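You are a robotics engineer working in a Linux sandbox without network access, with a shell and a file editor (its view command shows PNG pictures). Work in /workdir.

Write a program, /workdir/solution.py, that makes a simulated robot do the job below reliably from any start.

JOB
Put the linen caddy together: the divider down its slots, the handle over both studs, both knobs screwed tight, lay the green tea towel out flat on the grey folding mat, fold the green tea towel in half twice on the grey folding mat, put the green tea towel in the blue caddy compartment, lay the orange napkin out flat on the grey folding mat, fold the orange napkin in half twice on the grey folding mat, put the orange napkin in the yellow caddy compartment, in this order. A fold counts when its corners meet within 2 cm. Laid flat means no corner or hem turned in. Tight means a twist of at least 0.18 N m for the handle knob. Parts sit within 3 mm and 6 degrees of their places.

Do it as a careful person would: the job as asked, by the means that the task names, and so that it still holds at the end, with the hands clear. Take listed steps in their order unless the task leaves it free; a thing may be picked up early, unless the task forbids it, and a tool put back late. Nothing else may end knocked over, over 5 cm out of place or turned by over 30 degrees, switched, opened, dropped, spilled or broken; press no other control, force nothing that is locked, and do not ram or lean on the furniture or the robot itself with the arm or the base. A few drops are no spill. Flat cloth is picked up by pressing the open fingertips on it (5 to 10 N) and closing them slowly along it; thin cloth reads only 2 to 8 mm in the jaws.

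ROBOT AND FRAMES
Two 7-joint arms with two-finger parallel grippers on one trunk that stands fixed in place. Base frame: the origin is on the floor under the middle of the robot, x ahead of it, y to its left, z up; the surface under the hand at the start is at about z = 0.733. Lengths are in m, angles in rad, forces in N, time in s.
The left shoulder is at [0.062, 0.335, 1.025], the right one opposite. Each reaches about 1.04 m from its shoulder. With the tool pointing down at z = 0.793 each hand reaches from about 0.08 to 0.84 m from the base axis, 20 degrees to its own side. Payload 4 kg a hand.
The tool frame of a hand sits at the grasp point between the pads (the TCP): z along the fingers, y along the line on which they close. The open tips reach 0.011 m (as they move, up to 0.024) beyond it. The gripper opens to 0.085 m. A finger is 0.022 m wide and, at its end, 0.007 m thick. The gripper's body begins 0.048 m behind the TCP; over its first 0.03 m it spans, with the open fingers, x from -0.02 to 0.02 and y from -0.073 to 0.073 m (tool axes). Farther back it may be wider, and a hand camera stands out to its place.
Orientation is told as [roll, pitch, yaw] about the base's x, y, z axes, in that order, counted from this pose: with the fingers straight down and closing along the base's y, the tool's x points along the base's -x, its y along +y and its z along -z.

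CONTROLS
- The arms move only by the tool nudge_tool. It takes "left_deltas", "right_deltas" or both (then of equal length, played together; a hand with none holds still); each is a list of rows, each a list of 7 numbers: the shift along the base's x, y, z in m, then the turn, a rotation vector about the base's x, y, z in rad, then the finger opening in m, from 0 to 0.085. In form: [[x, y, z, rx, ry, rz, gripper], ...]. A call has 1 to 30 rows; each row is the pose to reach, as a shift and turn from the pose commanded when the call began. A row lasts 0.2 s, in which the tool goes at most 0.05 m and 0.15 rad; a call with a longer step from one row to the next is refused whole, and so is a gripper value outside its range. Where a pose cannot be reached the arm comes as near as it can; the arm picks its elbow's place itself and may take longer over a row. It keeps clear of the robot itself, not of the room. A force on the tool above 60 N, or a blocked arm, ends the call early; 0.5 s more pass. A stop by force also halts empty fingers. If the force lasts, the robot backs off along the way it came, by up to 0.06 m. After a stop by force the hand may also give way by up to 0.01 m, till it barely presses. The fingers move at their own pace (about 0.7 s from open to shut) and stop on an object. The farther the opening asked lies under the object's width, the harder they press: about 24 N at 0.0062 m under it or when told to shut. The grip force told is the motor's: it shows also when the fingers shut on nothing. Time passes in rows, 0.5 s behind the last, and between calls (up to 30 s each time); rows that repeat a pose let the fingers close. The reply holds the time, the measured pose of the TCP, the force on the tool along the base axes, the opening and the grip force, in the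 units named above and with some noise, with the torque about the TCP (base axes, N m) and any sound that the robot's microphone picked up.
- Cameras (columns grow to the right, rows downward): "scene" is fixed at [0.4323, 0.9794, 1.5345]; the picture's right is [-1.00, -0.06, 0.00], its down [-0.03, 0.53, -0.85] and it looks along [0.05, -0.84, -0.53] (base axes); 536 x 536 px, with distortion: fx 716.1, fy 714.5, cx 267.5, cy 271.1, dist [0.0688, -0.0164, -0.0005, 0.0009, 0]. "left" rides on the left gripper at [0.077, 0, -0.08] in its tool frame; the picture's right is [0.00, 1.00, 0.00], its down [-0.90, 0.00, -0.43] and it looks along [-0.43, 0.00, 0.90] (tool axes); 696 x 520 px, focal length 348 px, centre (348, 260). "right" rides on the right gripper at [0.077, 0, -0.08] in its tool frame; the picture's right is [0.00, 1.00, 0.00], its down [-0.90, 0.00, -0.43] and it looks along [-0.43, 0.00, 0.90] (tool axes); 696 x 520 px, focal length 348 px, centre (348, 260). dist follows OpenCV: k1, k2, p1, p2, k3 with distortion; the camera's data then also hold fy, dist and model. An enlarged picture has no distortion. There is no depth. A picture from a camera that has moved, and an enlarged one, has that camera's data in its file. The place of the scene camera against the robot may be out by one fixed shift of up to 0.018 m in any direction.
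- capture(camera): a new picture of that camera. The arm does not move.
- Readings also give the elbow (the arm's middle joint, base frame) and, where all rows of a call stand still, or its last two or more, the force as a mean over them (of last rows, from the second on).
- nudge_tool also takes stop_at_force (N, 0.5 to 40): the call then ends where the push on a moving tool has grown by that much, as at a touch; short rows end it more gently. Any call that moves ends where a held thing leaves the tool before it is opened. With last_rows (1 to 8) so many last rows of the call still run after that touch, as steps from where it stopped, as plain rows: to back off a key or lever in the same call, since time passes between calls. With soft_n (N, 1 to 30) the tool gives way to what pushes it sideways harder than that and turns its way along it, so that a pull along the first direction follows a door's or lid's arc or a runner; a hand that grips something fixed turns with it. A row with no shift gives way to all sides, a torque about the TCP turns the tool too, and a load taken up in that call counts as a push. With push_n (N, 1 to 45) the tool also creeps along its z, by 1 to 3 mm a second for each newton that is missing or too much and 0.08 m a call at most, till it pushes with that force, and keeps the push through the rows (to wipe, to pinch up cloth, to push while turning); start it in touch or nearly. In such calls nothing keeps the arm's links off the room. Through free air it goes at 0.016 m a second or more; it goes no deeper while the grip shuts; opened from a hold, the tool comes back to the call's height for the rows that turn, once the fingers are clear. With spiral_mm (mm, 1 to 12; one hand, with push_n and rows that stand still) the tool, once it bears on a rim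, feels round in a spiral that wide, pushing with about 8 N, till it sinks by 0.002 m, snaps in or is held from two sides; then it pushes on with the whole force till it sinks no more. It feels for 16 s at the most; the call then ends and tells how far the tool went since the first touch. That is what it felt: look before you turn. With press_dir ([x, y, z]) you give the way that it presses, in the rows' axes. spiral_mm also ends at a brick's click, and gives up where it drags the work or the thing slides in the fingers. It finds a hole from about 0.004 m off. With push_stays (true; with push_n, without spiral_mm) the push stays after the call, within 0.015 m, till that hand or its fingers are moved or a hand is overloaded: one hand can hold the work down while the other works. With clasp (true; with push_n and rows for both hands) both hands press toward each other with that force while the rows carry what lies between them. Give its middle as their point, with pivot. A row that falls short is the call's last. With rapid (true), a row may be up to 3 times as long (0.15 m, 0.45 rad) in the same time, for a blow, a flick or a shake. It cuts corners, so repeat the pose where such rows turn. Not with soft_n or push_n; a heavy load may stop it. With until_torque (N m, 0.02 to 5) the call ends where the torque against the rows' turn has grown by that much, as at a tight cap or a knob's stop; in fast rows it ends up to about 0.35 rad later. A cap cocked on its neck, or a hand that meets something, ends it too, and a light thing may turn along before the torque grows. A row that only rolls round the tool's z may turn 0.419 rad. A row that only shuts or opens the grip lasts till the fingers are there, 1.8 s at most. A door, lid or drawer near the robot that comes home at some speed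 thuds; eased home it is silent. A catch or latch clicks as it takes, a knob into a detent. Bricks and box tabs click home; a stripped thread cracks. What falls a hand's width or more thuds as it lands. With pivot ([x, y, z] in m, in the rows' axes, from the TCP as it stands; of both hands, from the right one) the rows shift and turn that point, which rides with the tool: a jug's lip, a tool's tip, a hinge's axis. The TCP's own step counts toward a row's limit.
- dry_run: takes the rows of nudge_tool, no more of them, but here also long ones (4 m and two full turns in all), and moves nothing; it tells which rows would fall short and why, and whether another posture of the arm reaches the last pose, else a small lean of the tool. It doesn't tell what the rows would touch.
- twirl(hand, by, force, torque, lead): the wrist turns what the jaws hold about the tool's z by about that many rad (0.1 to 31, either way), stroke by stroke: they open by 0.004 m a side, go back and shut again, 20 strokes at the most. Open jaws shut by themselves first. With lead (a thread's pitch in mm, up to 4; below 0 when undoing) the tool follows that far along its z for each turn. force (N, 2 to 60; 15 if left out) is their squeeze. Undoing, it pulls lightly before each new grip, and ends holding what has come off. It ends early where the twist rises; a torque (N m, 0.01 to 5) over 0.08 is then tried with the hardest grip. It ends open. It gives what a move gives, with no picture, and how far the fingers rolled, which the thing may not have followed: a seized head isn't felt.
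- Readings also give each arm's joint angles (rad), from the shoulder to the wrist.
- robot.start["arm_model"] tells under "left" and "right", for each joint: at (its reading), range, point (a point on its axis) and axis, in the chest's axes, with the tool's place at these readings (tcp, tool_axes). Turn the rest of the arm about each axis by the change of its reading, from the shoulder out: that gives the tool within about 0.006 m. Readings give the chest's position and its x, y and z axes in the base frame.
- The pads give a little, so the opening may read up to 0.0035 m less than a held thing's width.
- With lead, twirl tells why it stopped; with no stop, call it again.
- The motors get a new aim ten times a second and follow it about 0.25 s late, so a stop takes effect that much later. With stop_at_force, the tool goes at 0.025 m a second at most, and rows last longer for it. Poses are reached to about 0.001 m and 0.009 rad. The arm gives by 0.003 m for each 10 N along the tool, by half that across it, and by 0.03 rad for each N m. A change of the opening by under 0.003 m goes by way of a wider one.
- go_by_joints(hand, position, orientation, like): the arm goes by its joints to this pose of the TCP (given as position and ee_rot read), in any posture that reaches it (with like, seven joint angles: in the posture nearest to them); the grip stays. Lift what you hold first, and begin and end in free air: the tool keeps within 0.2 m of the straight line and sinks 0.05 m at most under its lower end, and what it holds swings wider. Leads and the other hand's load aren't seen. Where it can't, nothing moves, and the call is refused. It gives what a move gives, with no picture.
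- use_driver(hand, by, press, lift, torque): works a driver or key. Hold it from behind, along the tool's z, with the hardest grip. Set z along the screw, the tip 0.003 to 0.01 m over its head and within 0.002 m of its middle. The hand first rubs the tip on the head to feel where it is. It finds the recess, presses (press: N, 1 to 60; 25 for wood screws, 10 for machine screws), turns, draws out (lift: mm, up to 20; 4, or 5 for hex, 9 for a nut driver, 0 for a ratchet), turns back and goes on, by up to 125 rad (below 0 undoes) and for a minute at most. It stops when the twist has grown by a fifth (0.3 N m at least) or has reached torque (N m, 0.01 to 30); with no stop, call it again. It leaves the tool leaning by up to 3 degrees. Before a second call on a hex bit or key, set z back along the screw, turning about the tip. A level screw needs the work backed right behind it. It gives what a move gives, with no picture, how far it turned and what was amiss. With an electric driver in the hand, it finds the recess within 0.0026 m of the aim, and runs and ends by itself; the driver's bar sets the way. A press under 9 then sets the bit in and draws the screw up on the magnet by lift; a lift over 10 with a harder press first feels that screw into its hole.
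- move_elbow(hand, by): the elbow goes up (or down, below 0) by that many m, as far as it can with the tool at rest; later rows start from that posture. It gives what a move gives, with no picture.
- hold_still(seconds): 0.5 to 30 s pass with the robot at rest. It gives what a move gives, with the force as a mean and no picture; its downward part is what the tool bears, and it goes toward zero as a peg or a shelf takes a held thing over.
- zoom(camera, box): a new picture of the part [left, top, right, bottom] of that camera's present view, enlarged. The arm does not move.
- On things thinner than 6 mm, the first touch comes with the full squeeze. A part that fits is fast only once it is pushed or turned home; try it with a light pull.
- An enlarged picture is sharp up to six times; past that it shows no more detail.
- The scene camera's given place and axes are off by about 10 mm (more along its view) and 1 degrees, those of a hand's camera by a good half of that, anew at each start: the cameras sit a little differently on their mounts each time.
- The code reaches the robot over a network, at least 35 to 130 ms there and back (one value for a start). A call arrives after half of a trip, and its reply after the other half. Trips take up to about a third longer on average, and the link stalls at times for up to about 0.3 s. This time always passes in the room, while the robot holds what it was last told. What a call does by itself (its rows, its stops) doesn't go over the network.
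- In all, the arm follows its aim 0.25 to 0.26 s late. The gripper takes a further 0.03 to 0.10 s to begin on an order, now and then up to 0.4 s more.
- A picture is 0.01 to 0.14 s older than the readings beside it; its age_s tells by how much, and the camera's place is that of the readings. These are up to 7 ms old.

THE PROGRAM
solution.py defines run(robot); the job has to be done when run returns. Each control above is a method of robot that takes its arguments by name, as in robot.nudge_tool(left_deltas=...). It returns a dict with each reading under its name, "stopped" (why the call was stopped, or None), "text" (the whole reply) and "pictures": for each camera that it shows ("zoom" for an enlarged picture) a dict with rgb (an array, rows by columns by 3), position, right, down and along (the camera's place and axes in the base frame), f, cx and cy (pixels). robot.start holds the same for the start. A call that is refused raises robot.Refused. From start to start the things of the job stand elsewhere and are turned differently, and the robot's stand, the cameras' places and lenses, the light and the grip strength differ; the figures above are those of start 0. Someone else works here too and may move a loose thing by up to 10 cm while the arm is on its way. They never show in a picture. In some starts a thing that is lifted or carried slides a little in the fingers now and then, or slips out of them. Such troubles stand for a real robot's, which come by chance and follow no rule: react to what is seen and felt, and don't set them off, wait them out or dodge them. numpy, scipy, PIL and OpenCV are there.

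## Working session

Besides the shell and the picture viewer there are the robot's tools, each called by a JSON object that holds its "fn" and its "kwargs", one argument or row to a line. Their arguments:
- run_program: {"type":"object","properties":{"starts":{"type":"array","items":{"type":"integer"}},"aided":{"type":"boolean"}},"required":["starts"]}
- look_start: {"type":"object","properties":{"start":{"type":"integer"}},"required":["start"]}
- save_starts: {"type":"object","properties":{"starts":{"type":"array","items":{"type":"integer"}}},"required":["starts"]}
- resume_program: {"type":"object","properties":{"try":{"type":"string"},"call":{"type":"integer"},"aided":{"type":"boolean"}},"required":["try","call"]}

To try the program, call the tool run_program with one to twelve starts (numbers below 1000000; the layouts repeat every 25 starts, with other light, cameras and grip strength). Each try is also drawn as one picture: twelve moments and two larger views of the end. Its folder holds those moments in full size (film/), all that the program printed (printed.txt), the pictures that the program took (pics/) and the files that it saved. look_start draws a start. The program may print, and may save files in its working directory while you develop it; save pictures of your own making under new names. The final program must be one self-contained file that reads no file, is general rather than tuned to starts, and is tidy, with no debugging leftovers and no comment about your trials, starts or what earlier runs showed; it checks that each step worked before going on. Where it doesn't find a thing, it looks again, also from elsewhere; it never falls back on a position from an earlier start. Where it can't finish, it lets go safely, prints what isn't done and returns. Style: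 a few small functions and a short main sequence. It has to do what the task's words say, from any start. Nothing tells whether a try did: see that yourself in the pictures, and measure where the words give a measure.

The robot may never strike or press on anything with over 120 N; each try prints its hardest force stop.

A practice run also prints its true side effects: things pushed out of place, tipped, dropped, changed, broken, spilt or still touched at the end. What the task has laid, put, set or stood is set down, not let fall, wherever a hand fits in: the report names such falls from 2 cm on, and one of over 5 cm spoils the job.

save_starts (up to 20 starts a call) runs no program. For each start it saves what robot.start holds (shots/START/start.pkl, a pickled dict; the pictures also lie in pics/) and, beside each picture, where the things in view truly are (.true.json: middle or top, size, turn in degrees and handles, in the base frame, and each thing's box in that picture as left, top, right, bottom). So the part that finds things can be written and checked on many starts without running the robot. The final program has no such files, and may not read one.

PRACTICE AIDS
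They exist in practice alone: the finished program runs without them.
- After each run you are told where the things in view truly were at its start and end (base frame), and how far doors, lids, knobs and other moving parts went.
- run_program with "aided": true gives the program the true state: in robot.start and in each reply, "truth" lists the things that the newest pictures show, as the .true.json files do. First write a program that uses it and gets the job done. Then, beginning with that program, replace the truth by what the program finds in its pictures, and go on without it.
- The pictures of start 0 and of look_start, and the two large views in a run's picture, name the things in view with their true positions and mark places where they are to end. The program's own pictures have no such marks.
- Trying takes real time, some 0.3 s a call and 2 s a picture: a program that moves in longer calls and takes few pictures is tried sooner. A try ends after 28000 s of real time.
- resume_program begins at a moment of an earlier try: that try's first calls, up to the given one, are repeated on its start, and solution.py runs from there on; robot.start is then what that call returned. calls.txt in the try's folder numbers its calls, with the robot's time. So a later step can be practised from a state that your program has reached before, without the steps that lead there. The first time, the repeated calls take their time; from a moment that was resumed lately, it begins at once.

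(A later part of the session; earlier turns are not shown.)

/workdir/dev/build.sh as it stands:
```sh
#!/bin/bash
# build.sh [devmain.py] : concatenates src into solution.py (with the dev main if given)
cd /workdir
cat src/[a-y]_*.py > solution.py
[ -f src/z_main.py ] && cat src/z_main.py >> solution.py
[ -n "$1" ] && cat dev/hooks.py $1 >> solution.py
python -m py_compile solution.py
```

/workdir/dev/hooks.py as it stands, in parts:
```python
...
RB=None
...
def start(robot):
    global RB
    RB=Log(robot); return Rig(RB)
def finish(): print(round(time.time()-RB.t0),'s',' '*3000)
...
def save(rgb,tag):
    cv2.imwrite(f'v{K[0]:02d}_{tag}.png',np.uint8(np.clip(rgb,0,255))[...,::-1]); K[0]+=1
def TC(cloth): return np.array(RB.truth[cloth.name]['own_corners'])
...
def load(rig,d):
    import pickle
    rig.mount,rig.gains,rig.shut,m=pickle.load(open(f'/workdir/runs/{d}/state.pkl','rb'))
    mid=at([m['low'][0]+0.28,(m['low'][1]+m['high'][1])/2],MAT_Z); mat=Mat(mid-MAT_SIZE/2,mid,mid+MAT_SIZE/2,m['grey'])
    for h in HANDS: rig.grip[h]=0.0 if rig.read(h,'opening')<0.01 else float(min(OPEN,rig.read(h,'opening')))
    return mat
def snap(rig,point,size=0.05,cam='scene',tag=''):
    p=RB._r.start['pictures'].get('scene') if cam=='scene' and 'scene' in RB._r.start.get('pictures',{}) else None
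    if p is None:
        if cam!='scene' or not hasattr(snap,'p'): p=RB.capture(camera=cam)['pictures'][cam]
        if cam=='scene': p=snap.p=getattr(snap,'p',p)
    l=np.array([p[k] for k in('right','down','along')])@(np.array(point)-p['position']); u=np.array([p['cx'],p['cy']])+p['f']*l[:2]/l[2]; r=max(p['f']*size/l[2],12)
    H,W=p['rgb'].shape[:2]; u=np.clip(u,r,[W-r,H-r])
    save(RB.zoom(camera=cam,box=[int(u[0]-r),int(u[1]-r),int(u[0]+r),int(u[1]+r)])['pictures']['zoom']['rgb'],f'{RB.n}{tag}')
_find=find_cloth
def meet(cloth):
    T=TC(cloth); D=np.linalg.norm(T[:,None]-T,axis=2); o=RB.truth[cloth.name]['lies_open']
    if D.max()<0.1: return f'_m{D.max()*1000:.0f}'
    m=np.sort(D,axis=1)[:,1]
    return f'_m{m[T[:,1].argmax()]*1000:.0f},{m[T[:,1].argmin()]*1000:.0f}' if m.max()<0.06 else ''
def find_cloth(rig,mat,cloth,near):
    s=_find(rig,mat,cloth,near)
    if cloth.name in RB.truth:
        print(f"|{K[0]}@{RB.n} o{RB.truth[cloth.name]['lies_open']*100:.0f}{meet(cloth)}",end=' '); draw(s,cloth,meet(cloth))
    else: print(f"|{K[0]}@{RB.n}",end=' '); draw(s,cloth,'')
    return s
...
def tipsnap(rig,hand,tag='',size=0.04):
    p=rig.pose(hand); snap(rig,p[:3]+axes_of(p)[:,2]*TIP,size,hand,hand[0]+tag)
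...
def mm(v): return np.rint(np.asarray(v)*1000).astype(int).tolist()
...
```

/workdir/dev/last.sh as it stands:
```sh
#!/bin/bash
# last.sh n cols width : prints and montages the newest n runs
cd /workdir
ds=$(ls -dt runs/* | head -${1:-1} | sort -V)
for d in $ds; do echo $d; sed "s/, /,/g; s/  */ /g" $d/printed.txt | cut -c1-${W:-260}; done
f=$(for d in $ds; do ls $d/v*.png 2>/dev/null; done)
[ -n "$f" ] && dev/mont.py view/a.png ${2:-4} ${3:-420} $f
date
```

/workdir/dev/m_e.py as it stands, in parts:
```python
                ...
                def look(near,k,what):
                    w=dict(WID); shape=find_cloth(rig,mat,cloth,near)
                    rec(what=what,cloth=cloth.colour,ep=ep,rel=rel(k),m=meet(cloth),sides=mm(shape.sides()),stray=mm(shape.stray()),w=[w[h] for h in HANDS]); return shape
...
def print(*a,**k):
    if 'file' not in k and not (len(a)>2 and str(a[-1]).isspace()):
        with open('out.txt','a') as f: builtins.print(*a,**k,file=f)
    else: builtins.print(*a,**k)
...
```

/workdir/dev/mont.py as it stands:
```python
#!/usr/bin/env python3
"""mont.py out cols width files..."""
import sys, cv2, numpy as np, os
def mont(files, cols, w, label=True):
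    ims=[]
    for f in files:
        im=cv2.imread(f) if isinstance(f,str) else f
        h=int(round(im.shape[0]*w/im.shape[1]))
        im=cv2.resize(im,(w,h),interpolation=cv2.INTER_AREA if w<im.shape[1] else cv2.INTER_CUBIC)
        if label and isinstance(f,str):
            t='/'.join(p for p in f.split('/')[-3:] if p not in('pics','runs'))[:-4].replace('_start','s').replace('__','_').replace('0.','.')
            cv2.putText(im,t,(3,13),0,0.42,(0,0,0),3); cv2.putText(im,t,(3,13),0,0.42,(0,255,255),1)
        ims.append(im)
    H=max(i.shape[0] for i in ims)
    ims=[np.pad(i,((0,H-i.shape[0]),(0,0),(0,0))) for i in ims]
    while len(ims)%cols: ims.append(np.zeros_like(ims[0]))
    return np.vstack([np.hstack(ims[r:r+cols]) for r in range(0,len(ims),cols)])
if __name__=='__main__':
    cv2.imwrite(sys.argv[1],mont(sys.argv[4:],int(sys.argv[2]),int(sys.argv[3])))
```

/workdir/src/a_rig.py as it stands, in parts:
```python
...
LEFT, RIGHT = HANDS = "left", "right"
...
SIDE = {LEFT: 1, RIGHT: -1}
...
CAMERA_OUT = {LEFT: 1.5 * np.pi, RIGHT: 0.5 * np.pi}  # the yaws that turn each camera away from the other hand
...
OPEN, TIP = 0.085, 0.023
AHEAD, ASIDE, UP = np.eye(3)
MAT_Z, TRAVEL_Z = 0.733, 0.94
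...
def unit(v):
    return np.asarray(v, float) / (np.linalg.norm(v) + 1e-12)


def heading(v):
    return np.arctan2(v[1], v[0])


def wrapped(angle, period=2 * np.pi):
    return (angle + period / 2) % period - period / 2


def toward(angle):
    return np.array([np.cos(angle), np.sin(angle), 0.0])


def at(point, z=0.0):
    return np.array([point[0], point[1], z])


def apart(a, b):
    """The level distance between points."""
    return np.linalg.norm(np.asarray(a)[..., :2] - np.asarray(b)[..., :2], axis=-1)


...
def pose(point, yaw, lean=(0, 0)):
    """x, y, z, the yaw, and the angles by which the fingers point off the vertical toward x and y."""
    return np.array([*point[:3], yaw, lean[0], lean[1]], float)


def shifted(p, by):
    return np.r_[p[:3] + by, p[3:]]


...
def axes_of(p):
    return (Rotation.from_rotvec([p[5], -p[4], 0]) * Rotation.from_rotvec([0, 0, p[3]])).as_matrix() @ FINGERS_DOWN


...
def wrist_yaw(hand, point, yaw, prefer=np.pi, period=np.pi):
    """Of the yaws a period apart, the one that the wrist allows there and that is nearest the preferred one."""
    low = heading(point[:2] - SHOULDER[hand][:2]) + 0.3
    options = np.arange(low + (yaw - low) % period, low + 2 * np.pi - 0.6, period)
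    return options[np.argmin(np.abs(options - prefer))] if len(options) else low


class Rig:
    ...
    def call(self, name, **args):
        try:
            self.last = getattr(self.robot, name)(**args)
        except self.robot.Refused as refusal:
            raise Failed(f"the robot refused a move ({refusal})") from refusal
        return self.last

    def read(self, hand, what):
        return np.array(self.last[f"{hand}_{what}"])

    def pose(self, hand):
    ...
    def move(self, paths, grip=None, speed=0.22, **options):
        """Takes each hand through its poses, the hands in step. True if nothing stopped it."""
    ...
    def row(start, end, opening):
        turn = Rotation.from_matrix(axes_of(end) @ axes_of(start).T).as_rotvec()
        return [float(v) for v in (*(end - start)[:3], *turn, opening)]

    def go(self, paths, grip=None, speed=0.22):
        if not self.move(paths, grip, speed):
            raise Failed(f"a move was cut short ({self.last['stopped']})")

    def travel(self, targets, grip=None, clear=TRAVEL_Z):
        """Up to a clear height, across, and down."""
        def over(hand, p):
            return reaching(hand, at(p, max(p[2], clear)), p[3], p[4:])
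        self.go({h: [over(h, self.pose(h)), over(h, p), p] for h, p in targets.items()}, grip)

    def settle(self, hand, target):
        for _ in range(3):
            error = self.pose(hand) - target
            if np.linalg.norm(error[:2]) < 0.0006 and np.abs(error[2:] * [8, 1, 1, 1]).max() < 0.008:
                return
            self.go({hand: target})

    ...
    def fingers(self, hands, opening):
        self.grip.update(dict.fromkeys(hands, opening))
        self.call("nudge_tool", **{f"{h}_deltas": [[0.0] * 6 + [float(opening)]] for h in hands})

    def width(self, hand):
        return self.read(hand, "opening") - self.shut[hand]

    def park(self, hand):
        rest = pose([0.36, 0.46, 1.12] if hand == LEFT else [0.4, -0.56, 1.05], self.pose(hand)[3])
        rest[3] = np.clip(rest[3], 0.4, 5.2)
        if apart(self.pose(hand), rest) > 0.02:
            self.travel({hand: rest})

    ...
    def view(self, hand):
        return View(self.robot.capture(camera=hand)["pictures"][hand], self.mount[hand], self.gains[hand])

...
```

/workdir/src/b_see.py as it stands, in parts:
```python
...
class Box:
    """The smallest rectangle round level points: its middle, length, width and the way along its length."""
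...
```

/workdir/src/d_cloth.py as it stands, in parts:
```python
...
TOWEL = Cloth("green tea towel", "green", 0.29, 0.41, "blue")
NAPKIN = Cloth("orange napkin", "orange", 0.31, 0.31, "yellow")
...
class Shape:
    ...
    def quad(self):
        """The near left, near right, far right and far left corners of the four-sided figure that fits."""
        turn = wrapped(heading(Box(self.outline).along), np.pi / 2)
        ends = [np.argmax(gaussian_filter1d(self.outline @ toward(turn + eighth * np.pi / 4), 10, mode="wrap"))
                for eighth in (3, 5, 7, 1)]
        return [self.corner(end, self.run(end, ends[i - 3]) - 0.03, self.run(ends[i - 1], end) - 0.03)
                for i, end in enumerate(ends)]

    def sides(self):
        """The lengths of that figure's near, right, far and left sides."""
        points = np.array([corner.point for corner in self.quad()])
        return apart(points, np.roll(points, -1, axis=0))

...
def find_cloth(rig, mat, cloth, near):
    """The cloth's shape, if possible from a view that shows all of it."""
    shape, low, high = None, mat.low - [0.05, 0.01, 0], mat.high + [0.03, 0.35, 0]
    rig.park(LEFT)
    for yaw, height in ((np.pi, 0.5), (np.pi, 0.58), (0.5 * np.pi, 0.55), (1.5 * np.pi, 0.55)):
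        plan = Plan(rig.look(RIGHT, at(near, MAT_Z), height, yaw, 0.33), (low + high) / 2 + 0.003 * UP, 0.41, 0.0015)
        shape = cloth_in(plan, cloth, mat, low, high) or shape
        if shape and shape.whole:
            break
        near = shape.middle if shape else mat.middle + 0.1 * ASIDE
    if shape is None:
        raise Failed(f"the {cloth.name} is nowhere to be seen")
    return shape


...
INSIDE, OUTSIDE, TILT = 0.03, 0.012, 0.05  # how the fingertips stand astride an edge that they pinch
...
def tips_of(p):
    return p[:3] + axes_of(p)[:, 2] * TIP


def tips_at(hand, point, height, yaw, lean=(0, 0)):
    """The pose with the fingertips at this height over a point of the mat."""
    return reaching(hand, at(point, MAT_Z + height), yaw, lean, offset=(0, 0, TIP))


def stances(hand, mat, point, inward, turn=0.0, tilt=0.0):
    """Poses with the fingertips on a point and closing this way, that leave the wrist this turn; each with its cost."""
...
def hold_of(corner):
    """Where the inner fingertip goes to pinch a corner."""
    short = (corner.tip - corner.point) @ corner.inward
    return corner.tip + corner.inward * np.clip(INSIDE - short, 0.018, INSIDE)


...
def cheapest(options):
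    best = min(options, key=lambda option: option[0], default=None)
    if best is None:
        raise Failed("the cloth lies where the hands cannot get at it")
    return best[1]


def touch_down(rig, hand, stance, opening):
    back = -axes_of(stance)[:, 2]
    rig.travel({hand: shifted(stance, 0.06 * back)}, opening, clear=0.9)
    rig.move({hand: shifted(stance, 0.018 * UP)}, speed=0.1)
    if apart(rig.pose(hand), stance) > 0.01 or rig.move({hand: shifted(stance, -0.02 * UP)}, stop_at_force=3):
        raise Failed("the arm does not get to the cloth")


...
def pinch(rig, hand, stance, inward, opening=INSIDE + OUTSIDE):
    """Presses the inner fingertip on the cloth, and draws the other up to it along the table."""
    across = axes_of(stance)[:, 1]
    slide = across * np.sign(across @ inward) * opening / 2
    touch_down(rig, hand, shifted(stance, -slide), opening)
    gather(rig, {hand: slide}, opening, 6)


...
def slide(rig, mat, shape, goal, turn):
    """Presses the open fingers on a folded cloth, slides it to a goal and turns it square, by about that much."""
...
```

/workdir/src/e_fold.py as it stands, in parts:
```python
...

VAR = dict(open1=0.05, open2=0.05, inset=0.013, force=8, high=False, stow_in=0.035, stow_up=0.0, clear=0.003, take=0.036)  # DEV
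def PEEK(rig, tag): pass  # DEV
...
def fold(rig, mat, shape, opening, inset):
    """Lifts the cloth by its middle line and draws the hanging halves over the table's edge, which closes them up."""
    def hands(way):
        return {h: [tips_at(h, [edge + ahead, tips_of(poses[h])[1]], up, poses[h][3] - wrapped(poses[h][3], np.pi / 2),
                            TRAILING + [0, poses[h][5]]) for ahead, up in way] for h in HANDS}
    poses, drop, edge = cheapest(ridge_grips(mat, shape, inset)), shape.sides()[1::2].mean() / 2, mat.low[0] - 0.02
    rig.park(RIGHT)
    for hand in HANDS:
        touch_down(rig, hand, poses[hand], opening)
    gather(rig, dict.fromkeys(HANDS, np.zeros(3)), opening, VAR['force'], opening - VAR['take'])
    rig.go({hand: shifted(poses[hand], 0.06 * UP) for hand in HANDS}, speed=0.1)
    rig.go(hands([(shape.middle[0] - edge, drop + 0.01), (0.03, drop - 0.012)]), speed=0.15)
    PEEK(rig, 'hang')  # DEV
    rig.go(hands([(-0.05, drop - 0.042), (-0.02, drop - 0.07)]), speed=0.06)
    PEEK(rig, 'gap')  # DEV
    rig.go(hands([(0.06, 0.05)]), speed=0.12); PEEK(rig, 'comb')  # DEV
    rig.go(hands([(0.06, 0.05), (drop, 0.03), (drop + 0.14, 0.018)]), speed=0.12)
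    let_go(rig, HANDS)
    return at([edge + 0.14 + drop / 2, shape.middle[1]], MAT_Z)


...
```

View /workdir/view/a.png

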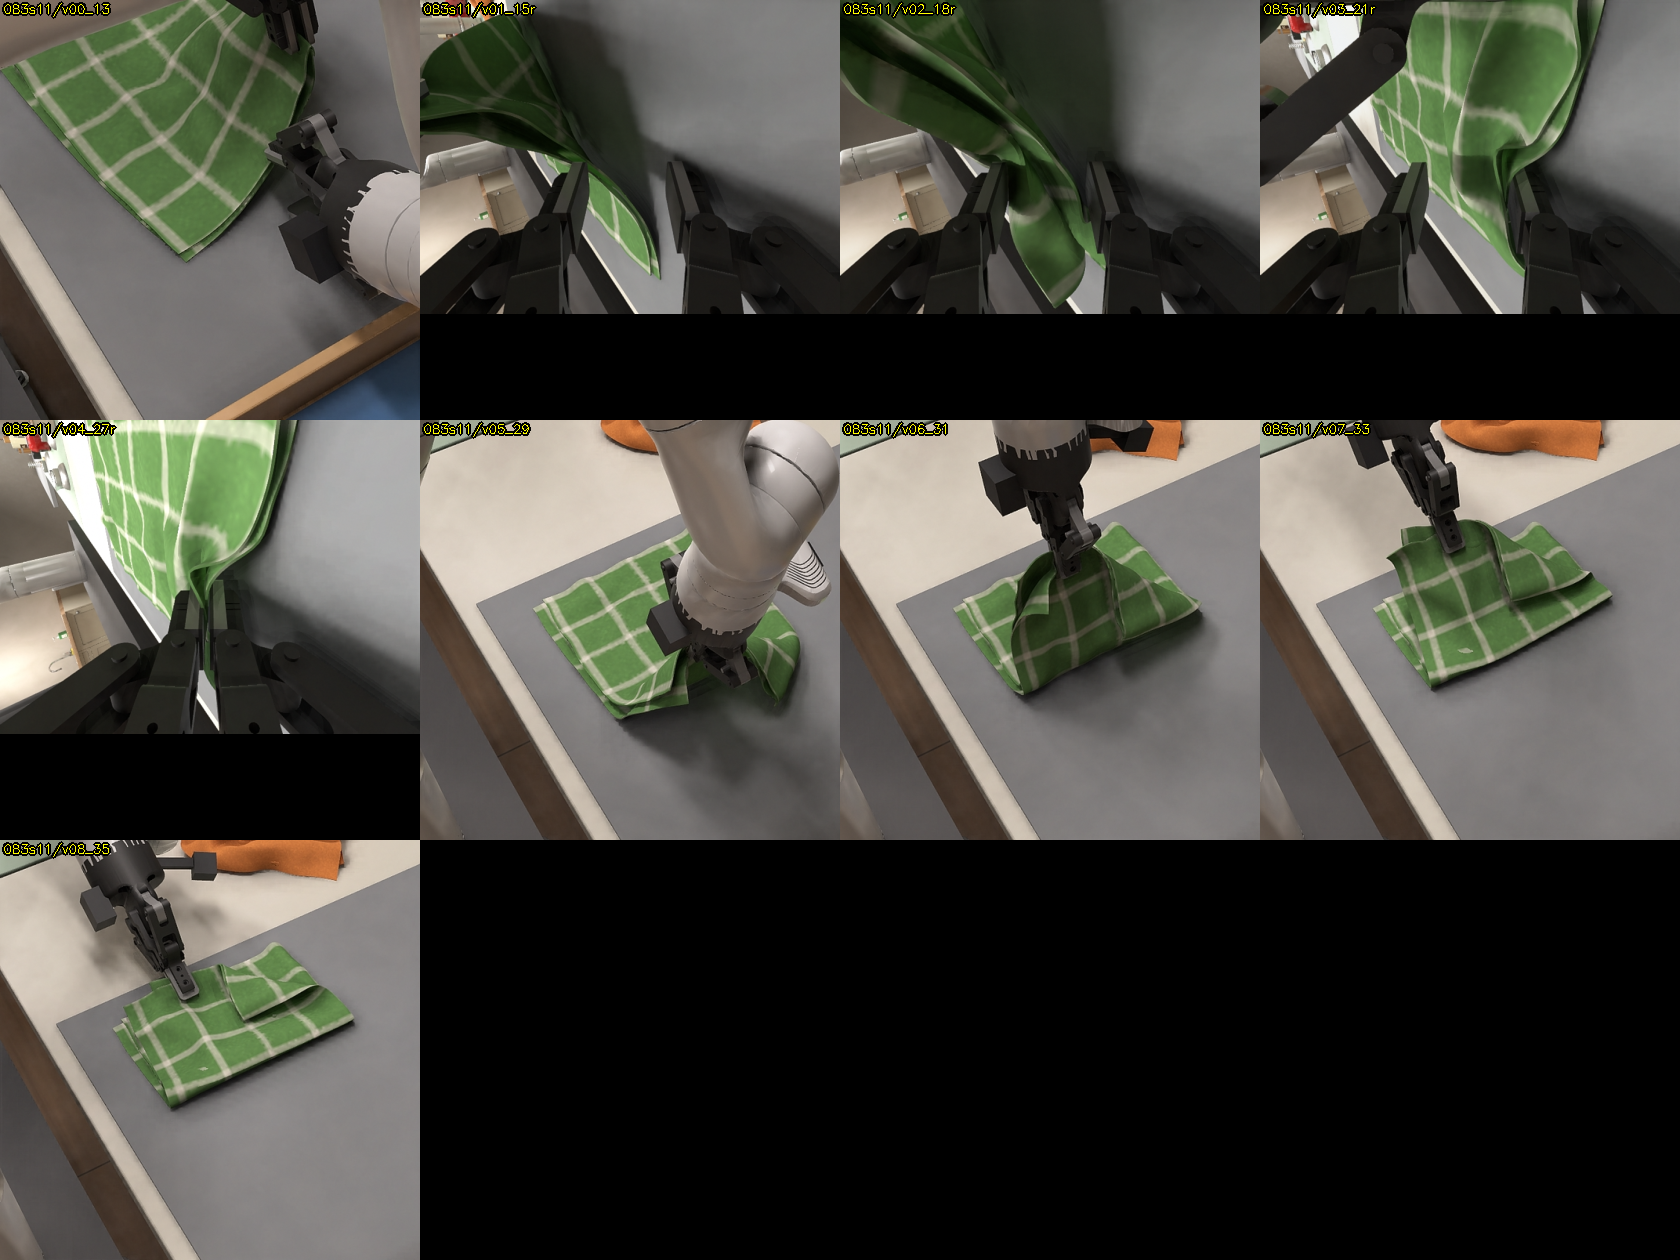

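```bash
cd /workdir
python - <<'E'
s=open('src/e_fold.py').read()
s=s.replace("[edge + ahead, tips_of(poses[h])[1]]","[edge + ahead, tips_of(poses[h])[1] + SIDE[h] * VAR['taut']]")
s=s.replace("take=0.036)","take=0.036, taut=0.0, carry=-0.012)")
s=s.replace("(0.03, drop - 0.012)]","(0.03, drop + VAR['carry'])]")
open('src/e_fold.py','w').write(s)
s=open('dev/hooks.py').read()
s=s.replace("r=max(p['f']*size/l[2],12)","r=np.clip(p['f']*size/l[2],12,255)")
open('dev/hooks.py','w').write(s)
E
cat > dev/m_f.py <<'E'
def PEEK(rig,tag):
    if tag=='ridge':
        print('z',[mm(tips_of(rig.pose(h))[2]-MAT_Z) for h in HANDS],[mm(rig.width(h)) for h in HANDS],end=' ')
    if tag in('ridge','hang'):
        for h in HANDS: tipsnap(rig,h,tag,0.06 if tag=='ridge' else 0.1)
    if tag!='ridge': snap(rig,(rig.pose(LEFT)[:3]+rig.pose(RIGHT)[:3])/2-0.08*UP,0.16); print('\n',tag,mm(TC(C[0])-tips_of(rig.pose(RIGHT))),end=' ')
C=[]
def run(robot):
    rig=start(robot)
    try:
        mat=load(rig,'042_start11'); rig.view(RIGHT)
        cloth=max((TOWEL,NAPKIN),key=lambda c:RB.truth.get(c.name,{}).get('lies_open',0)); C.append(cloth)
        shape=_find(rig,mat,cloth,np.array(RB.truth[cloth.name]['centre']))
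        if shape.sides()[0]>0.25: shape=_find(rig,mat,cloth,slide(rig,mat,shape,at([max(0.47,mat.low[0]+0.185),mat.middle[1]+0.05],MAT_Z),np.pi/2)); print('N',RB.n)
        VAR.update(take=0.04,clear=0.006,taut=0.002,carry=0.005)
        shape=find_cloth(rig,mat,cloth,fold(rig,mat,shape,0.084,0.018)); snap(rig,shape.middle,0.13); T=TC(cloth); print(mm(T-T[T[:,2].argmax()]))
    except Exception: traceback.print_exc(file=sys.stdout,limit=-1)
    finish()
E
dev/build.sh dev/m_f.py
```

```text
(no output)
```

{"fn": "resume_program", "kwargs": {
  "try": "082_start11",
  "call": 247,
  "aided": true
}}

```text
start 11: the program ran to its end; ended at 594 s after 44 calls; force stops 0; side effects: none; picture: runs/084_start11/film.png
truly, at the start (base frame, m): caddy divider middle [0.327, -0.205, 0.761], turned 87.0 degrees; caddy handle middle [0.584, -0.222, 0.741], turned 6.0 degrees; handle knob middle [0.362, -0.456, 0.744], turned 138.0 degrees; handle knob middle [0.505, -0.376, 0.744], turned 36.0 degrees; green tea towel middle [0.294, 0.027, 0.747], its own corners [[0.287, 0.116, 0.731], [0.251, 0.057, 0.733], [0.389, -0.057, 0.734], [0.313, 0.005, 0.781]], 26% lying open; grey folding mat top [0.5, -0.285, 0.733], turned -90.0 degrees; blue caddy compartment top [0.378, -0.645, 0.736], turned -90.0 degrees; orange napkin middle [0.58, 0.085, 0.746], its own corners [[0.623, 0.095, 0.732], [0.668, 0.046, 0.734], [0.582, -0.029, 0.731], [0.518, 0.2, 0.732]], 31% lying open; yellow caddy compartment top [0.621, -0.645, 0.736], turned -90.0 degrees; linen caddy middle [0.49, -0.645, 0.805], turned -90.0 degrees; fountain tower middle [0.44, 0.278, 0.797], turned -90.0 degrees; fountain auger middle [0.535, 0.297, 0.819], turned -90.0 degrees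; small tier middle [0.325, 0.293, 0.743], turned -90.0 degrees
truly, at the end (base frame, m): caddy divider middle [0.51, -0.646, 0.764], turned 90.0 degrees; caddy handle middle [0.51, -0.645, 0.858], turned 90.0 degrees; handle knob middle [0.51, -0.762, 0.883], turned 138.0 degrees; handle knob middle [0.51, -0.528, 0.883], turned 36.0 degrees; green tea towel middle [0.422, -0.212, 0.742], its own corners [[0.32, -0.247, 0.734], [0.344, -0.252, 0.734], [0.385, -0.336, 0.734], [0.364, -0.318, 0.734]], 29% lying open; grey folding mat top [0.5, -0.285, 0.733], turned -90.0 degrees; blue caddy compartment top [0.378, -0.644, 0.736], turned -90.0 degrees; orange napkin middle [0.58, 0.084, 0.745], its own corners [[0.625, 0.094, 0.731], [0.668, 0.046, 0.732], [0.583, -0.028, 0.731], [0.517, 0.2, 0.732]], 31% lying open; yellow caddy compartment top [0.621, -0.645, 0.736], turned -90.0 degrees; fountain base middle [0.44, 0.533, 0.772], turned -90.0 degrees; fountain tower middle [0.44, 0.278, 0.797], turned -90.0 degrees; fountain crown middle [0.3, 0.398, 0.742], turned -90.0 degrees; medium tier middle [0.425, 0.383, 0.743], turned -90.0 degrees; fountain auger middle [0.535, 0.297, 0.819], turned -90.0 degrees; small tier middle [0.325, 0.293, 0.743], turned -90.0 degrees; auger cap middle [0.53, 0.398, 0.742], turned -90.0 degrees
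```

```bash
cd /workdir && W=300 dev/last.sh 1 5 360
```

```text
runs/084_start11
N 10
z [2,5] [43,44] l6.4 r9.9 
 hang [[51,71,-149],[65,81,-149],[7,-20,-107],[-8,-2,-123]] 
 gap [[88,72,-74],[101,82,-75],[12,-9,-101],[-11,15,-120]] 
 comb [[7,75,-47],[19,85,-48],[-70,-6,-76],[-91,14,-80]] |7@43 o29_m25,28 [[0,0,0],[24,-5,0],[65,-89,0],[44,-71,0]]
98 s 
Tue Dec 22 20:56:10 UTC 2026
```

View /workdir/view/a.png

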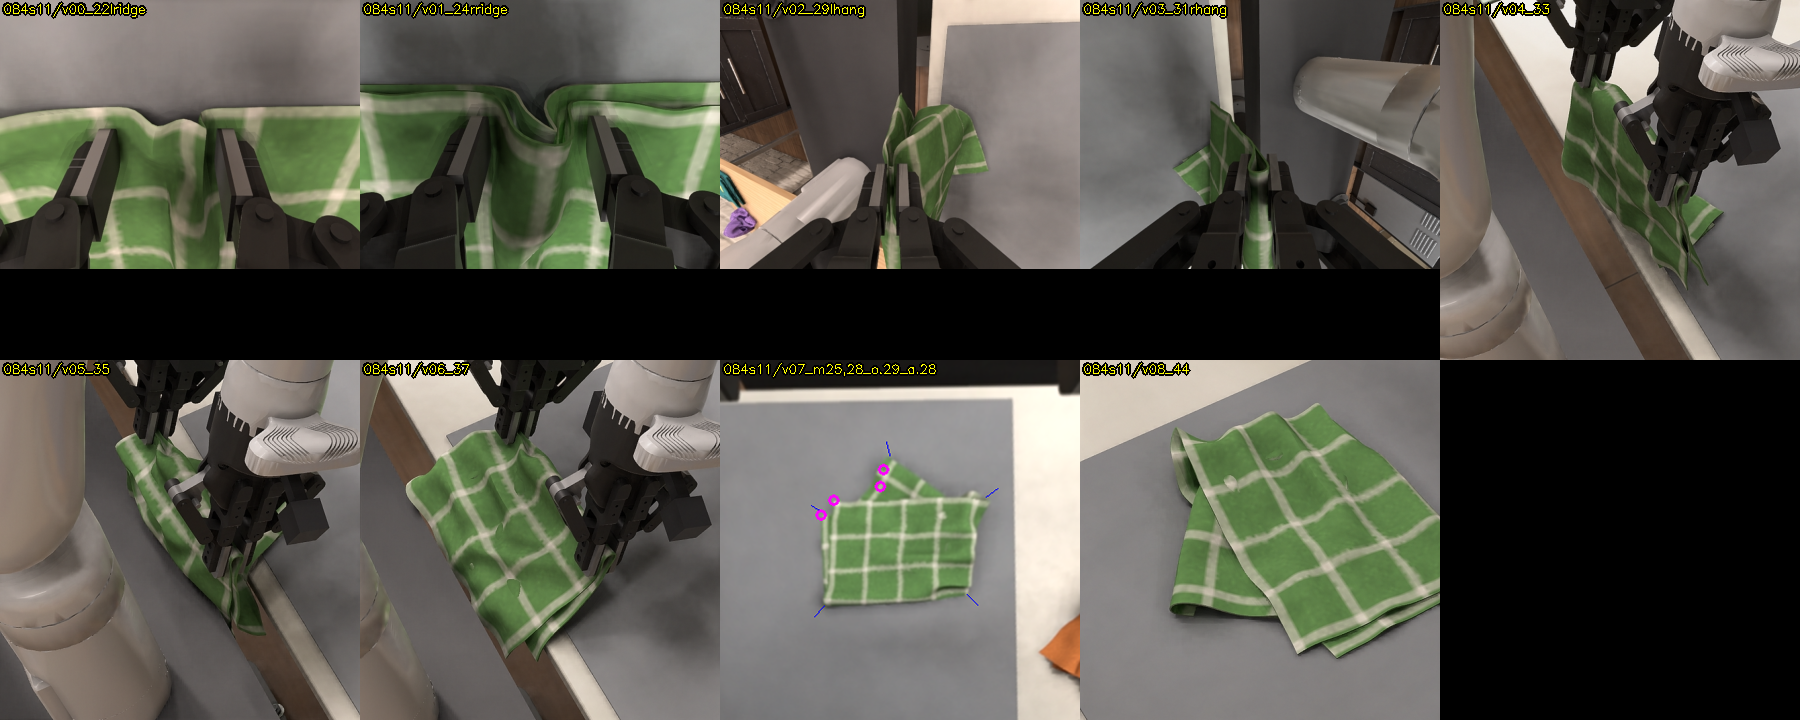

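```bash
cd /workdir && cat > dev/m_d.py <<'E'
import re
def run(robot):
    rig=start(robot)
    try:
        mat=load(rig,'042_start11')
        for h in HANDS: rig.park(h)
        save(RB.capture(camera='scene')['pictures']['scene']['rgb'],'scene')
        for h in HANDS:
            rig.travel({h:pose([0.36,-0.1,0.9],np.pi)})
            if h==RIGHT: save(rig.look(h,np.array([0.15,-0.05,0.75]),0.45,np.pi,0.5).rgb,'trunk'); rig.travel({h:pose([0.36,-0.1,0.9],np.pi)})
            for y,az,lean in [(y,az,l) for y in ((-0.08,-0.2) if h==LEFT else (-0.05,0.03)) for az in ((0,-0.8,-1.57) if h==LEFT else (0,0.6)) for l in (0.3,0.6,0.9)]:
                yaw=wrist_yaw(h,np.array([0.19,y]),az+np.pi/2)
                p=pose([0.19,y,0.73],yaw,toward(az)*lean); r=RB.dry_run(**{h+'_deltas':[rig.row(rig.pose(h),q,0.04) for q in (pose([0.3,y,0.85],yaw),shifted(p,0.1*UP),p)]})
                print(h[0],y,az,lean,re.sub(r'\s+',' ',r['text'])[:110])
            rig.park(h)
    except Exception: traceback.print_exc(file=sys.stdout,limit=-1)
    finish()
E
dev/build.sh dev/m_d.py
```

```text
(no output)
```

{"fn": "resume_program", "kwargs": {
  "try": "082_start11",
  "call": 247,
  "aided": true
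}}

```text
start 11: the program ran to its end; ended at 546 s after 39 calls; force stops 0; side effects: none; picture: runs/085_start11/film.png
truly, at the start (base frame, m): caddy divider middle [0.327, -0.205, 0.761], turned 87.0 degrees; caddy handle middle [0.584, -0.222, 0.741], turned 6.0 degrees; handle knob middle [0.362, -0.456, 0.744], turned 138.0 degrees; handle knob middle [0.505, -0.376, 0.744], turned 36.0 degrees; green tea towel middle [0.294, 0.027, 0.747], its own corners [[0.287, 0.116, 0.731], [0.251, 0.057, 0.733], [0.389, -0.057, 0.734], [0.313, 0.005, 0.781]], 26% lying open; grey folding mat top [0.5, -0.285, 0.733], turned -90.0 degrees; blue caddy compartment top [0.378, -0.645, 0.736], turned -90.0 degrees; orange napkin middle [0.58, 0.085, 0.746], its own corners [[0.623, 0.095, 0.732], [0.668, 0.046, 0.734], [0.582, -0.029, 0.731], [0.518, 0.2, 0.732]], 31% lying open; yellow caddy compartment top [0.621, -0.645, 0.736], turned -90.0 degrees; linen caddy middle [0.49, -0.645, 0.805], turned -90.0 degrees; fountain tower middle [0.44, 0.278, 0.797], turned -90.0 degrees; fountain auger middle [0.535, 0.297, 0.819], turned -90.0 degrees; small tier middle [0.325, 0.293, 0.743], turned -90.0 degrees
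truly, at the end (base frame, m): caddy divider middle [0.51, -0.646, 0.764], turned 90.0 degrees; caddy handle middle [0.51, -0.645, 0.858], turned 90.0 degrees; handle knob middle [0.51, -0.762, 0.883], turned 138.0 degrees; handle knob middle [0.51, -0.528, 0.883], turned 36.0 degrees; green tea towel middle [0.361, -0.232, 0.735], its own corners [[0.264, -0.083, 0.734], [0.258, -0.379, 0.734], [0.258, -0.371, 0.736], [0.277, -0.08, 0.736]], 51% lying open; grey folding mat top [0.5, -0.285, 0.733], turned -90.0 degrees; blue caddy compartment top [0.378, -0.644, 0.736], turned -90.0 degrees; orange napkin middle [0.58, 0.084, 0.745], its own corners [[0.625, 0.094, 0.731], [0.668, 0.046, 0.732], [0.583, -0.028, 0.731], [0.517, 0.2, 0.732]], 31% lying open; yellow caddy compartment top [0.621, -0.645, 0.736], turned -90.0 degrees; linen caddy middle [0.49, -0.644, 0.805], turned -90.0 degrees; fountain base middle [0.44, 0.533, 0.772], turned -90.0 degrees; fountain tower middle [0.44, 0.278, 0.797], turned -90.0 degrees; fountain crown middle [0.3, 0.398, 0.742], turned -90.0 degrees; tier spacer middle [0.29, 0.492, 0.738], turned -90.0 degrees; medium tier middle [0.425, 0.383, 0.743], turned -90.0 degrees; fountain auger middle [0.535, 0.297, 0.819], turned -90.0 degrees
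```

```bash
cd /workdir && W=300 dev/last.sh 1 2 600
```

```text
runs/085_start11
l -0.08 0 0.3 left hand would fall short: row 3 (row 3: the arm would meet the robot's body; short by 0.036 m and 0.0 rad; n
l -0.08 0 0.6 left hand would fall short: row 3 (row 3: the arm would meet the robot's body; short by 0.039 m and 0.0 rad; n
l -0.08 0 0.9 left hand would fall short: row 2,3 (row 2: the arm would meet the robot's body; short by 0.008 m and 0.07 ra
l -0.08 -0.8 0.3 left hand would fall short: row 3 (row 3: the arm would meet the robot's body; short by 0.028 m and 0.0 rad; n
l -0.08 -0.8 0.6 left hand would fall short: row 3 (row 3: the arm would meet the robot's body; short by 0.029 m and 0.0 rad; n
l -0.08 -0.8 0.9 left hand would fall short: row 3 (row 3: the arm would meet the robot's body; short by 0.039 m and 0.0 rad; n
l -0.08 -1.57 0.3 every row is in reach
l -0.08 -1.57 0.6 every row is in reach
l -0.08 -1.57 0.9 left hand would fall short: row 2,3 (row 2: joint 4 at its end (1 is at the shoulder); short by 0.011 m and 0
l -0.2 0 0.3 left hand would fall short: row 3 (row 3: the arm would meet the robot's body; short by 0.036 m and 0.0 rad; n
l -0.2 0 0.6 left hand would fall short: row 3 (row 3: the arm would meet the robot's body; short by 0.039 m and 0.0 rad; n
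l -0.2 0 0.9 left hand would fall short: row 2,3 (row 2: the arm would meet the robot's body; short by 0.006 m and 0.052 r
l -0.2 -0.8 0.3 left hand would fall short: row 3 (row 3: the arm would meet the robot's body; short by 0.028 m and 0.0 rad; n
l -0.2 -0.8 0.6 left hand would fall short: row 2,3 (row 2: the arm would meet the robot's body; short by 0.011 m and 0.052 r
l -0.2 -0.8 0.9 left hand would fall short: row 2,3 (row 2: the arm would meet the robot's body; short by 0.04 m and 0.332 ra
l -0.2 -1.57 0.3 every row is in reach
l -0.2 -1.57 0.6 every row is in reach
l -0.2 -1.57 0.9 every row is in reach
r -0.05 0 0.3 right hand would fall short: row 3 (row 3: the arm would meet the robot's body; short by 0.037 m and 0.0 rad; 
r -0.05 0 0.6 right hand would fall short: row 3 (row 3: the arm would meet the robot's body; short by 0.07 m and 0.0 rad; n
r -0.05 0 0.9 right hand would fall short: row 2,3 (row 2: the arm would meet the robot's body; short by 0.022 m and 0.192 
r -0.05 0.6 0.3 right hand would fall short: row 3 (row 3: the arm would meet the robot's body; short by 0.042 m and 0.0 rad; 
r -0.05 0.6 0.6 right hand would fall short: row 2,3 (row 2: joint 4 at its end (1 is at the shoulder); short by 0.039 m and 
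r -0.05 0.6 0.9 right hand would fall short: row 2,3 (row 2: joint 4 at its end (1 is at the shoulder); short by 0.06 m and 0
r 0.03 0 0.3 right hand would fall short: row 3 (row 3: the arm would meet the robot's body; short by 0.069 m and 0.0 rad; 
r 0.03 0 0.6 right hand would fall short: row 2,3 (row 2: the arm would meet the robot's body; short by 0.034 m and 0.192 
r 0.03 0 0.9 right hand would fall short: row 2,3 (row 2: the arm would meet the robot's body; short by 0.056 m and 0.506 
r 0.03 0.6 0.3 right hand would fall short: row 3 (row 3: the arm would meet the robot's body; short by 0.042 m and 0.0 rad; 
r 0.03 0.6 0.6 right hand would fall short: row 3 (row 3: the arm would meet the robot's body; short by 0.055 m and 0.0 rad; 
r 0.03 0.6 0.9 right hand would fall short: row 3 (row 3: the arm would meet the robot's body; short by 0.06 m and 0.0 rad; n
18 s 
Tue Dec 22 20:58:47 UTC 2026
```

View /workdir/view/a.png

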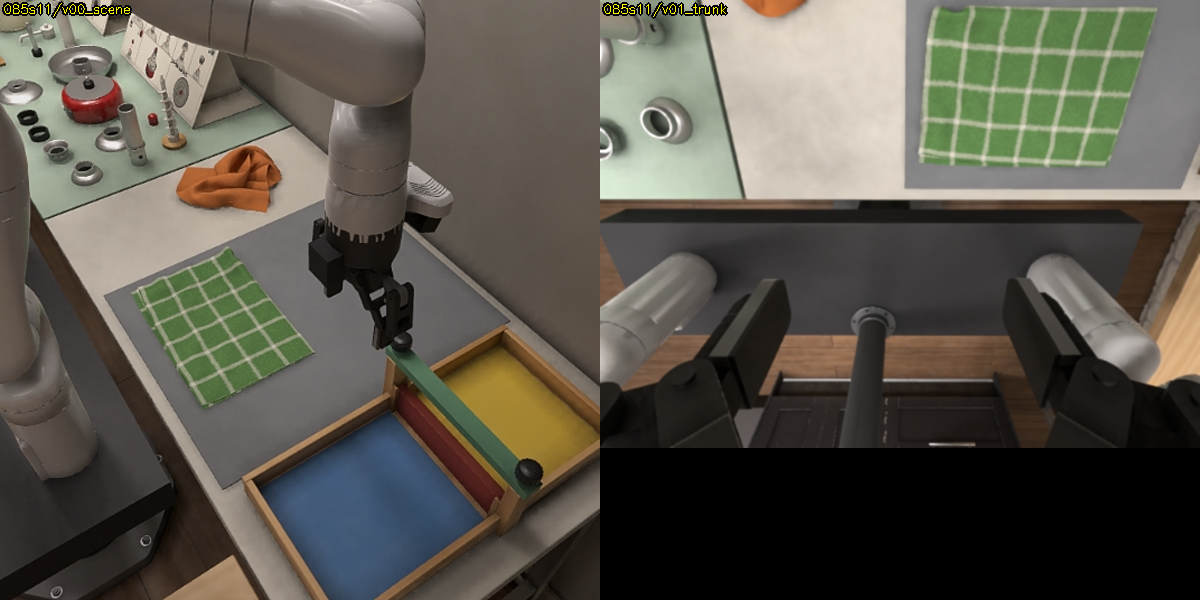

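```bash
cd /workdir; sed -n 1,60p dev/old_e_fold.py | grep -v '^$' | cut -c1-170
cat > dev/m_h.py <<'E'
BETA=0.44
def slide2(rig, mat, shape, goal, turn):
    box = Box(shape.outline)
    turn -= wrapped(heading(box.along), np.pi / 2)
    stance = cheapest((cost + 0.01 * abs(p[3] + turn / 2 - np.pi), p) for cost, p in stances(RIGHT, mat, box.middle, box.along, turn))
    touch_down(rig, RIGHT, stance, OPEN); here=rig.pose(RIGHT); via=at([mat.low[0]+0.2,mat.middle[1]+0.03])
    rig.move({RIGHT: [here + np.r_[at(p - box.middle), t, 0, 0] for p,t in ((via,0),(via,turn),(goal,turn))]}, speed=0.08, push_n=3)
    rig.go({RIGHT: shifted(rig.pose(RIGHT), 0.05 * UP)})
    return goal
def run(robot):
    rig=start(robot)
    try:
        mat=load(rig,'042_start11'); rig.view(RIGHT); edge=mat.low[0]-0.02
        cloth=max((TOWEL,NAPKIN),key=lambda c:RB.truth.get(c.name,{}).get('lies_open',0))
        shape=_find(rig,mat,cloth,np.array(RB.truth[cloth.name]['centre']))
        if shape.outline[:,0].min()>edge:
            goal=at([edge-0.036,mat.middle[1]+0.06],MAT_Z)+toward(BETA)*cloth.width/2+toward(BETA-np.pi/2)*cloth.length/4
            shape=find_cloth(rig,mat,cloth,slide2(rig,mat,shape,goal,BETA-np.pi/2)); print('N',RB.n)
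        T0=TC(cloth); o=np.lexsort((T0[:,2],T0[:,0]>shape.middle[0]))
        def tell(tag): print(tag,mm((TC(cloth)-T0)[o]))
        nl,nr,fr,fl=shape.quad(); print(mm(T0[o]-[nl.point,nl.point,fl.point,fl.point]),mm(nl.point[0]-edge))
        way=unit(fl.point+fr.point-nl.point-nr.point); left=np.cross(UP,way); b=heading(way)
        def mirror(v): return v-2*way*(v@way)
        rig.park(RIGHT)
        g=at([edge-0.016,nl.point[1]-0.012],MAT_Z); st=tips_at(LEFT,g,-0.002,0,(0,-0.75)); back=-axes_of(st)[:,2]
        rig.travel({LEFT:shifted(st,0.03*back+0.05*UP)},0.06,clear=0.9); rig.settle(LEFT,shifted(st,0.02*back+0.025*UP))
        rig.move({LEFT:[shifted(st,0.005*back),st]},stop_at_force=4); print(mm(rig.pose(LEFT)-st)); tipsnap(rig,LEFT,'',0.07)
        rig.fingers([LEFT],0); print('w',round(rig.width(LEFT)*1000,1)); tipsnap(rig,LEFT,'',0.07); tell('L')
        h=hold_of(nr); sr=cheapest((c+0.05*abs(p[3]-np.pi/4-CAMERA_OUT[RIGHT]),p) for c,p in stances(RIGHT,mat,h,nr.inward,-np.pi/2,TILT))
        pinch(rig,RIGHT,sr,nr.inward); tipsnap(rig,RIGHT,'',0.07); tell('R')
        ends={LEFT:(g,fl.point+mirror(g-nl.point)),RIGHT:(h,fr.point+mirror(h-nr.point))}
        def arc(hand,u):
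            a,z=ends[hand]; r=apart(a,z)/2; k=1-0.1*abs(np.sin(2*np.pi*u)); s=np.sin(np.pi*u)
            p=(a+z)/2+(a-z)/2*np.cos(np.pi*u)*k; up=0.004+0.006*u+(r-0.005)*s*k
            if hand==LEFT: return tips_at(LEFT,p,up,(np.pi+2*b)*u,toward(2*b*u-np.pi/2)*(0.75+0.45*s+0.15*u))
            return tips_at(RIGHT,p+0.008*s*left,up,sr[3]-np.pi/2*u,at(sr[4:])*(1-u)+0.45*s*left+0.5*u*fr.inward)
        for k in range(4):
            rig.go({hand:[arc(hand,u) for u in np.linspace(k,k+1,5)[1:]/4] for hand in HANDS},speed=0.08); snap(rig,shape.middle+0.04*UP,0.19); tell(k)
        tipsnap(rig,LEFT,'',0.07); print(meet(cloth))
        for hand in HANDS:
            here=rig.pose(hand); A=axes_of(here); upw=A[:,1]*np.sign(A[2,1])
            rig.call('nudge_tool',**{hand+'_deltas':[rig.row(here,shifted(here,upw*w/2*(hand==LEFT)),w) for w in (0.012,0.024,0.024)]}); rig.grip[hand]=0.024
        rig.go({hand:[shifted(rig.pose(hand),-0.035*unit(at(axes_of(rig.pose(hand))[:,2]))+z*UP) for z in (0.005,0.06)] for hand in HANDS},speed=0.08)
        shape=find_cloth(rig,mat,cloth,shape.middle+0.07*way); snap(rig,shape.middle,0.13); T=TC(cloth)[o]; print(mm(T-T[2]),mm(RB.truth[cloth.name]['top_z']-MAT_Z))
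    except Exception: traceback.print_exc(file=sys.stdout,limit=-1)
    finish()
E
sed -i 's/mat.low - \[0.05, 0.01, 0\]/mat.low - [0.08, 0.01, 0]/' src/d_cloth.py
dev/build.sh dev/m_h.py
```

```text
# ---------------------------------------------------------------- folding
# The left hand's lean, the right hand's share of the hem that the grips take up, and how far the fingertips stay above
# a plain fall of the cloth.
Fold = namedtuple("Fold", "lean share rise")
FIRST, SECOND = Fold((0, 0), 0.5, 0.019), Fold((0.2, -0.25), 0.25, 0.026)
def hem_ends(corners, span, insets):
    """Where fingertips that are this far apart, and this far in from the tips, hold a hem between these corners."""
    points = {hand: corners[hand].point + corners[hand].inward * insets[hand] * np.sqrt(2) for hand in HANDS}
    spare = unit(points[LEFT] - points[RIGHT]) * (span - apart(*points.values())) / sum(insets.values())
    return {hand: points[hand] + SIDE[hand] * spare * insets[hand] for hand in HANDS}
def corner_again(rig, mat, cloth, hand, corner):
    """A corner as the hand that comes to meet it sees it now."""
    plan = Plan(rig.view(hand), corner.point + corner.inward * 0.03, 0.09, 0.0015)
    shape = cloth_in(plan, cloth, mat, corner.point - 0.12, corner.point + 0.12)
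    if shape is None:
        return corner
    seen = shape.corner(np.argmin(gaussian_filter1d(shape.outline @ corner.inward, 5, mode="wrap")), 0.06, 0.06)
    square = abs(seen.angle - np.pi / 2) < 0.35 and seen.inward @ corner.inward > 0.95
    return corner._replace(point=seen.point) if square and apart(seen.point, corner.point) < 0.05 else corner
def raise_tips(rig, stance, corner):
    """Bends the tips of a corner up a little, so that the next pinch has them well between the pads."""
    pinch(rig, RIGHT, stance, corner.inward)
    rig.move({RIGHT: shifted(rig.pose(RIGHT), 0.022 * UP)}, speed=0.06)
    let_go(rig, [RIGHT])
def fold(rig, mat, cloth, shape, how):
    """Carries the far hem over, taut between the hands, so that its corners meet the near ones."""
    def hands(span, way):
        taken = np.clip(width - span, 0.008, 0.04)
        insets = {LEFT: taken * (1 - how.share), RIGHT: taken * how.share}
        starts, ends = hem_ends(corners, span, insets), hem_ends(goals, span, insets)
        ways = {h: ends[h] - starts[h] for h in HANDS}
        return {h: [tips_at(h, starts[h] + ways[h] * part + unit(ways[h]) * ahead,
                            min(part, 1 - part) * np.linalg.norm(ways[h]) + up, poses[h][3] + turns[h] * turn, leans[h])
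                    for part, ahead, up, turn in way] for h in HANDS}
    quad = shape.quad()
    goals, corners, leans = (dict(zip(HANDS, pair)) for pair in (quad, quad[::-1], (how.lean, (0, 0))))
    turns = {h: wrapped(heading(-goals[h].inward) - heading(corners[h].inward)) for h in HANDS}
    poses = cheapest((cost + sum(2 * apart(p[h][4:], leans[h]) + abs(p[h][3] - CAMERA_OUT[h]) for h in HANDS), p)
                     for cost, p in grips(mat, corners, turns))
    if how is SECOND:
        raise_tips(rig, poses[RIGHT], corners[RIGHT])
    pinch_both(rig, corners, poses)
    width = apart(corners[LEFT].point, corners[RIGHT].point)
    rig.go(hands(width - 0.04, [(0, 0.03, 0.035, 0.25)]), speed=0.08)
    span = pull_taut(rig, width + 0.02) - 0.006
    rig.go(hands(span, [(0, 0.045, 0.045, 0.3), (0.5, 0, -0.005, 0.5), (0.6, 0, how.rise, 0.55),
                        (1, -0.08, 0.08 + how.rise, 0.62)]), speed=0.11)
    goals = {hand: corner_again(rig, mat, cloth, hand, goals[hand]) for hand in HANDS}
    rig.go(hands(span, [(1, -0.04, 0.04 + how.rise, 0.7), (1, -0.012, 0.012 + how.rise, 0.9), (1, 0, how.rise / 2, 1)]),
```

{"fn": "resume_program", "kwargs": {
  "try": "082_start11",
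  "call": 247,
  "aided": true
}}

```text
start 11: the program ran to its end; ended at 590 s after 55 calls; force stops 0; side effects: none; picture: runs/086_start11/film.png
truly, at the start (base frame, m): caddy divider middle [0.327, -0.205, 0.761], turned 87.0 degrees; caddy handle middle [0.584, -0.222, 0.741], turned 6.0 degrees; handle knob middle [0.362, -0.456, 0.744], turned 138.0 degrees; handle knob middle [0.505, -0.376, 0.744], turned 36.0 degrees; green tea towel middle [0.294, 0.027, 0.747], its own corners [[0.287, 0.116, 0.731], [0.251, 0.057, 0.733], [0.389, -0.057, 0.734], [0.313, 0.005, 0.781]], 26% lying open; grey folding mat top [0.5, -0.285, 0.733], turned -90.0 degrees; blue caddy compartment top [0.378, -0.645, 0.736], turned -90.0 degrees; orange napkin middle [0.58, 0.085, 0.746], its own corners [[0.623, 0.095, 0.732], [0.668, 0.046, 0.734], [0.582, -0.029, 0.731], [0.518, 0.2, 0.732]], 31% lying open; yellow caddy compartment top [0.621, -0.645, 0.736], turned -90.0 degrees; linen caddy middle [0.49, -0.645, 0.805], turned -90.0 degrees; fountain tower middle [0.44, 0.278, 0.797], turned -90.0 degrees; fountain auger middle [0.535, 0.297, 0.819], turned -90.0 degrees; small tier middle [0.325, 0.293, 0.743], turned -90.0 degrees
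truly, at the end (base frame, m): caddy divider middle [0.51, -0.646, 0.764], turned 90.0 degrees; caddy handle middle [0.51, -0.645, 0.858], turned 90.0 degrees; handle knob middle [0.51, -0.762, 0.883], turned 138.0 degrees; handle knob middle [0.51, -0.528, 0.883], turned 36.0 degrees; green tea towel middle [0.355, -0.256, 0.736], its own corners [[0.406, -0.087, 0.734], [0.189, -0.273, 0.712], [0.185, -0.274, 0.728], [0.417, -0.095, 0.736]], 49% lying open; grey folding mat top [0.5, -0.285, 0.733], turned -90.0 degrees; blue caddy compartment top [0.378, -0.644, 0.736], turned -90.0 degrees; orange napkin middle [0.58, 0.084, 0.745], its own corners [[0.625, 0.094, 0.731], [0.668, 0.046, 0.732], [0.583, -0.028, 0.731], [0.517, 0.2, 0.732]], 31% lying open; yellow caddy compartment top [0.621, -0.645, 0.736], turned -90.0 degrees; fountain base middle [0.44, 0.533, 0.772], turned -90.0 degrees; fountain tower middle [0.44, 0.278, 0.797], turned -90.0 degrees; fountain crown middle [0.3, 0.398, 0.742], turned -90.0 degrees; tier spacer middle [0.29, 0.492, 0.738], turned -90.0 degrees; medium tier middle [0.425, 0.383, 0.743], turned -90.0 degrees; fountain auger middle [0.535, 0.297, 0.819], turned -90.0 degrees; tier spacer middle [0.29, 0.572, 0.738], turned -90.0 degrees
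```

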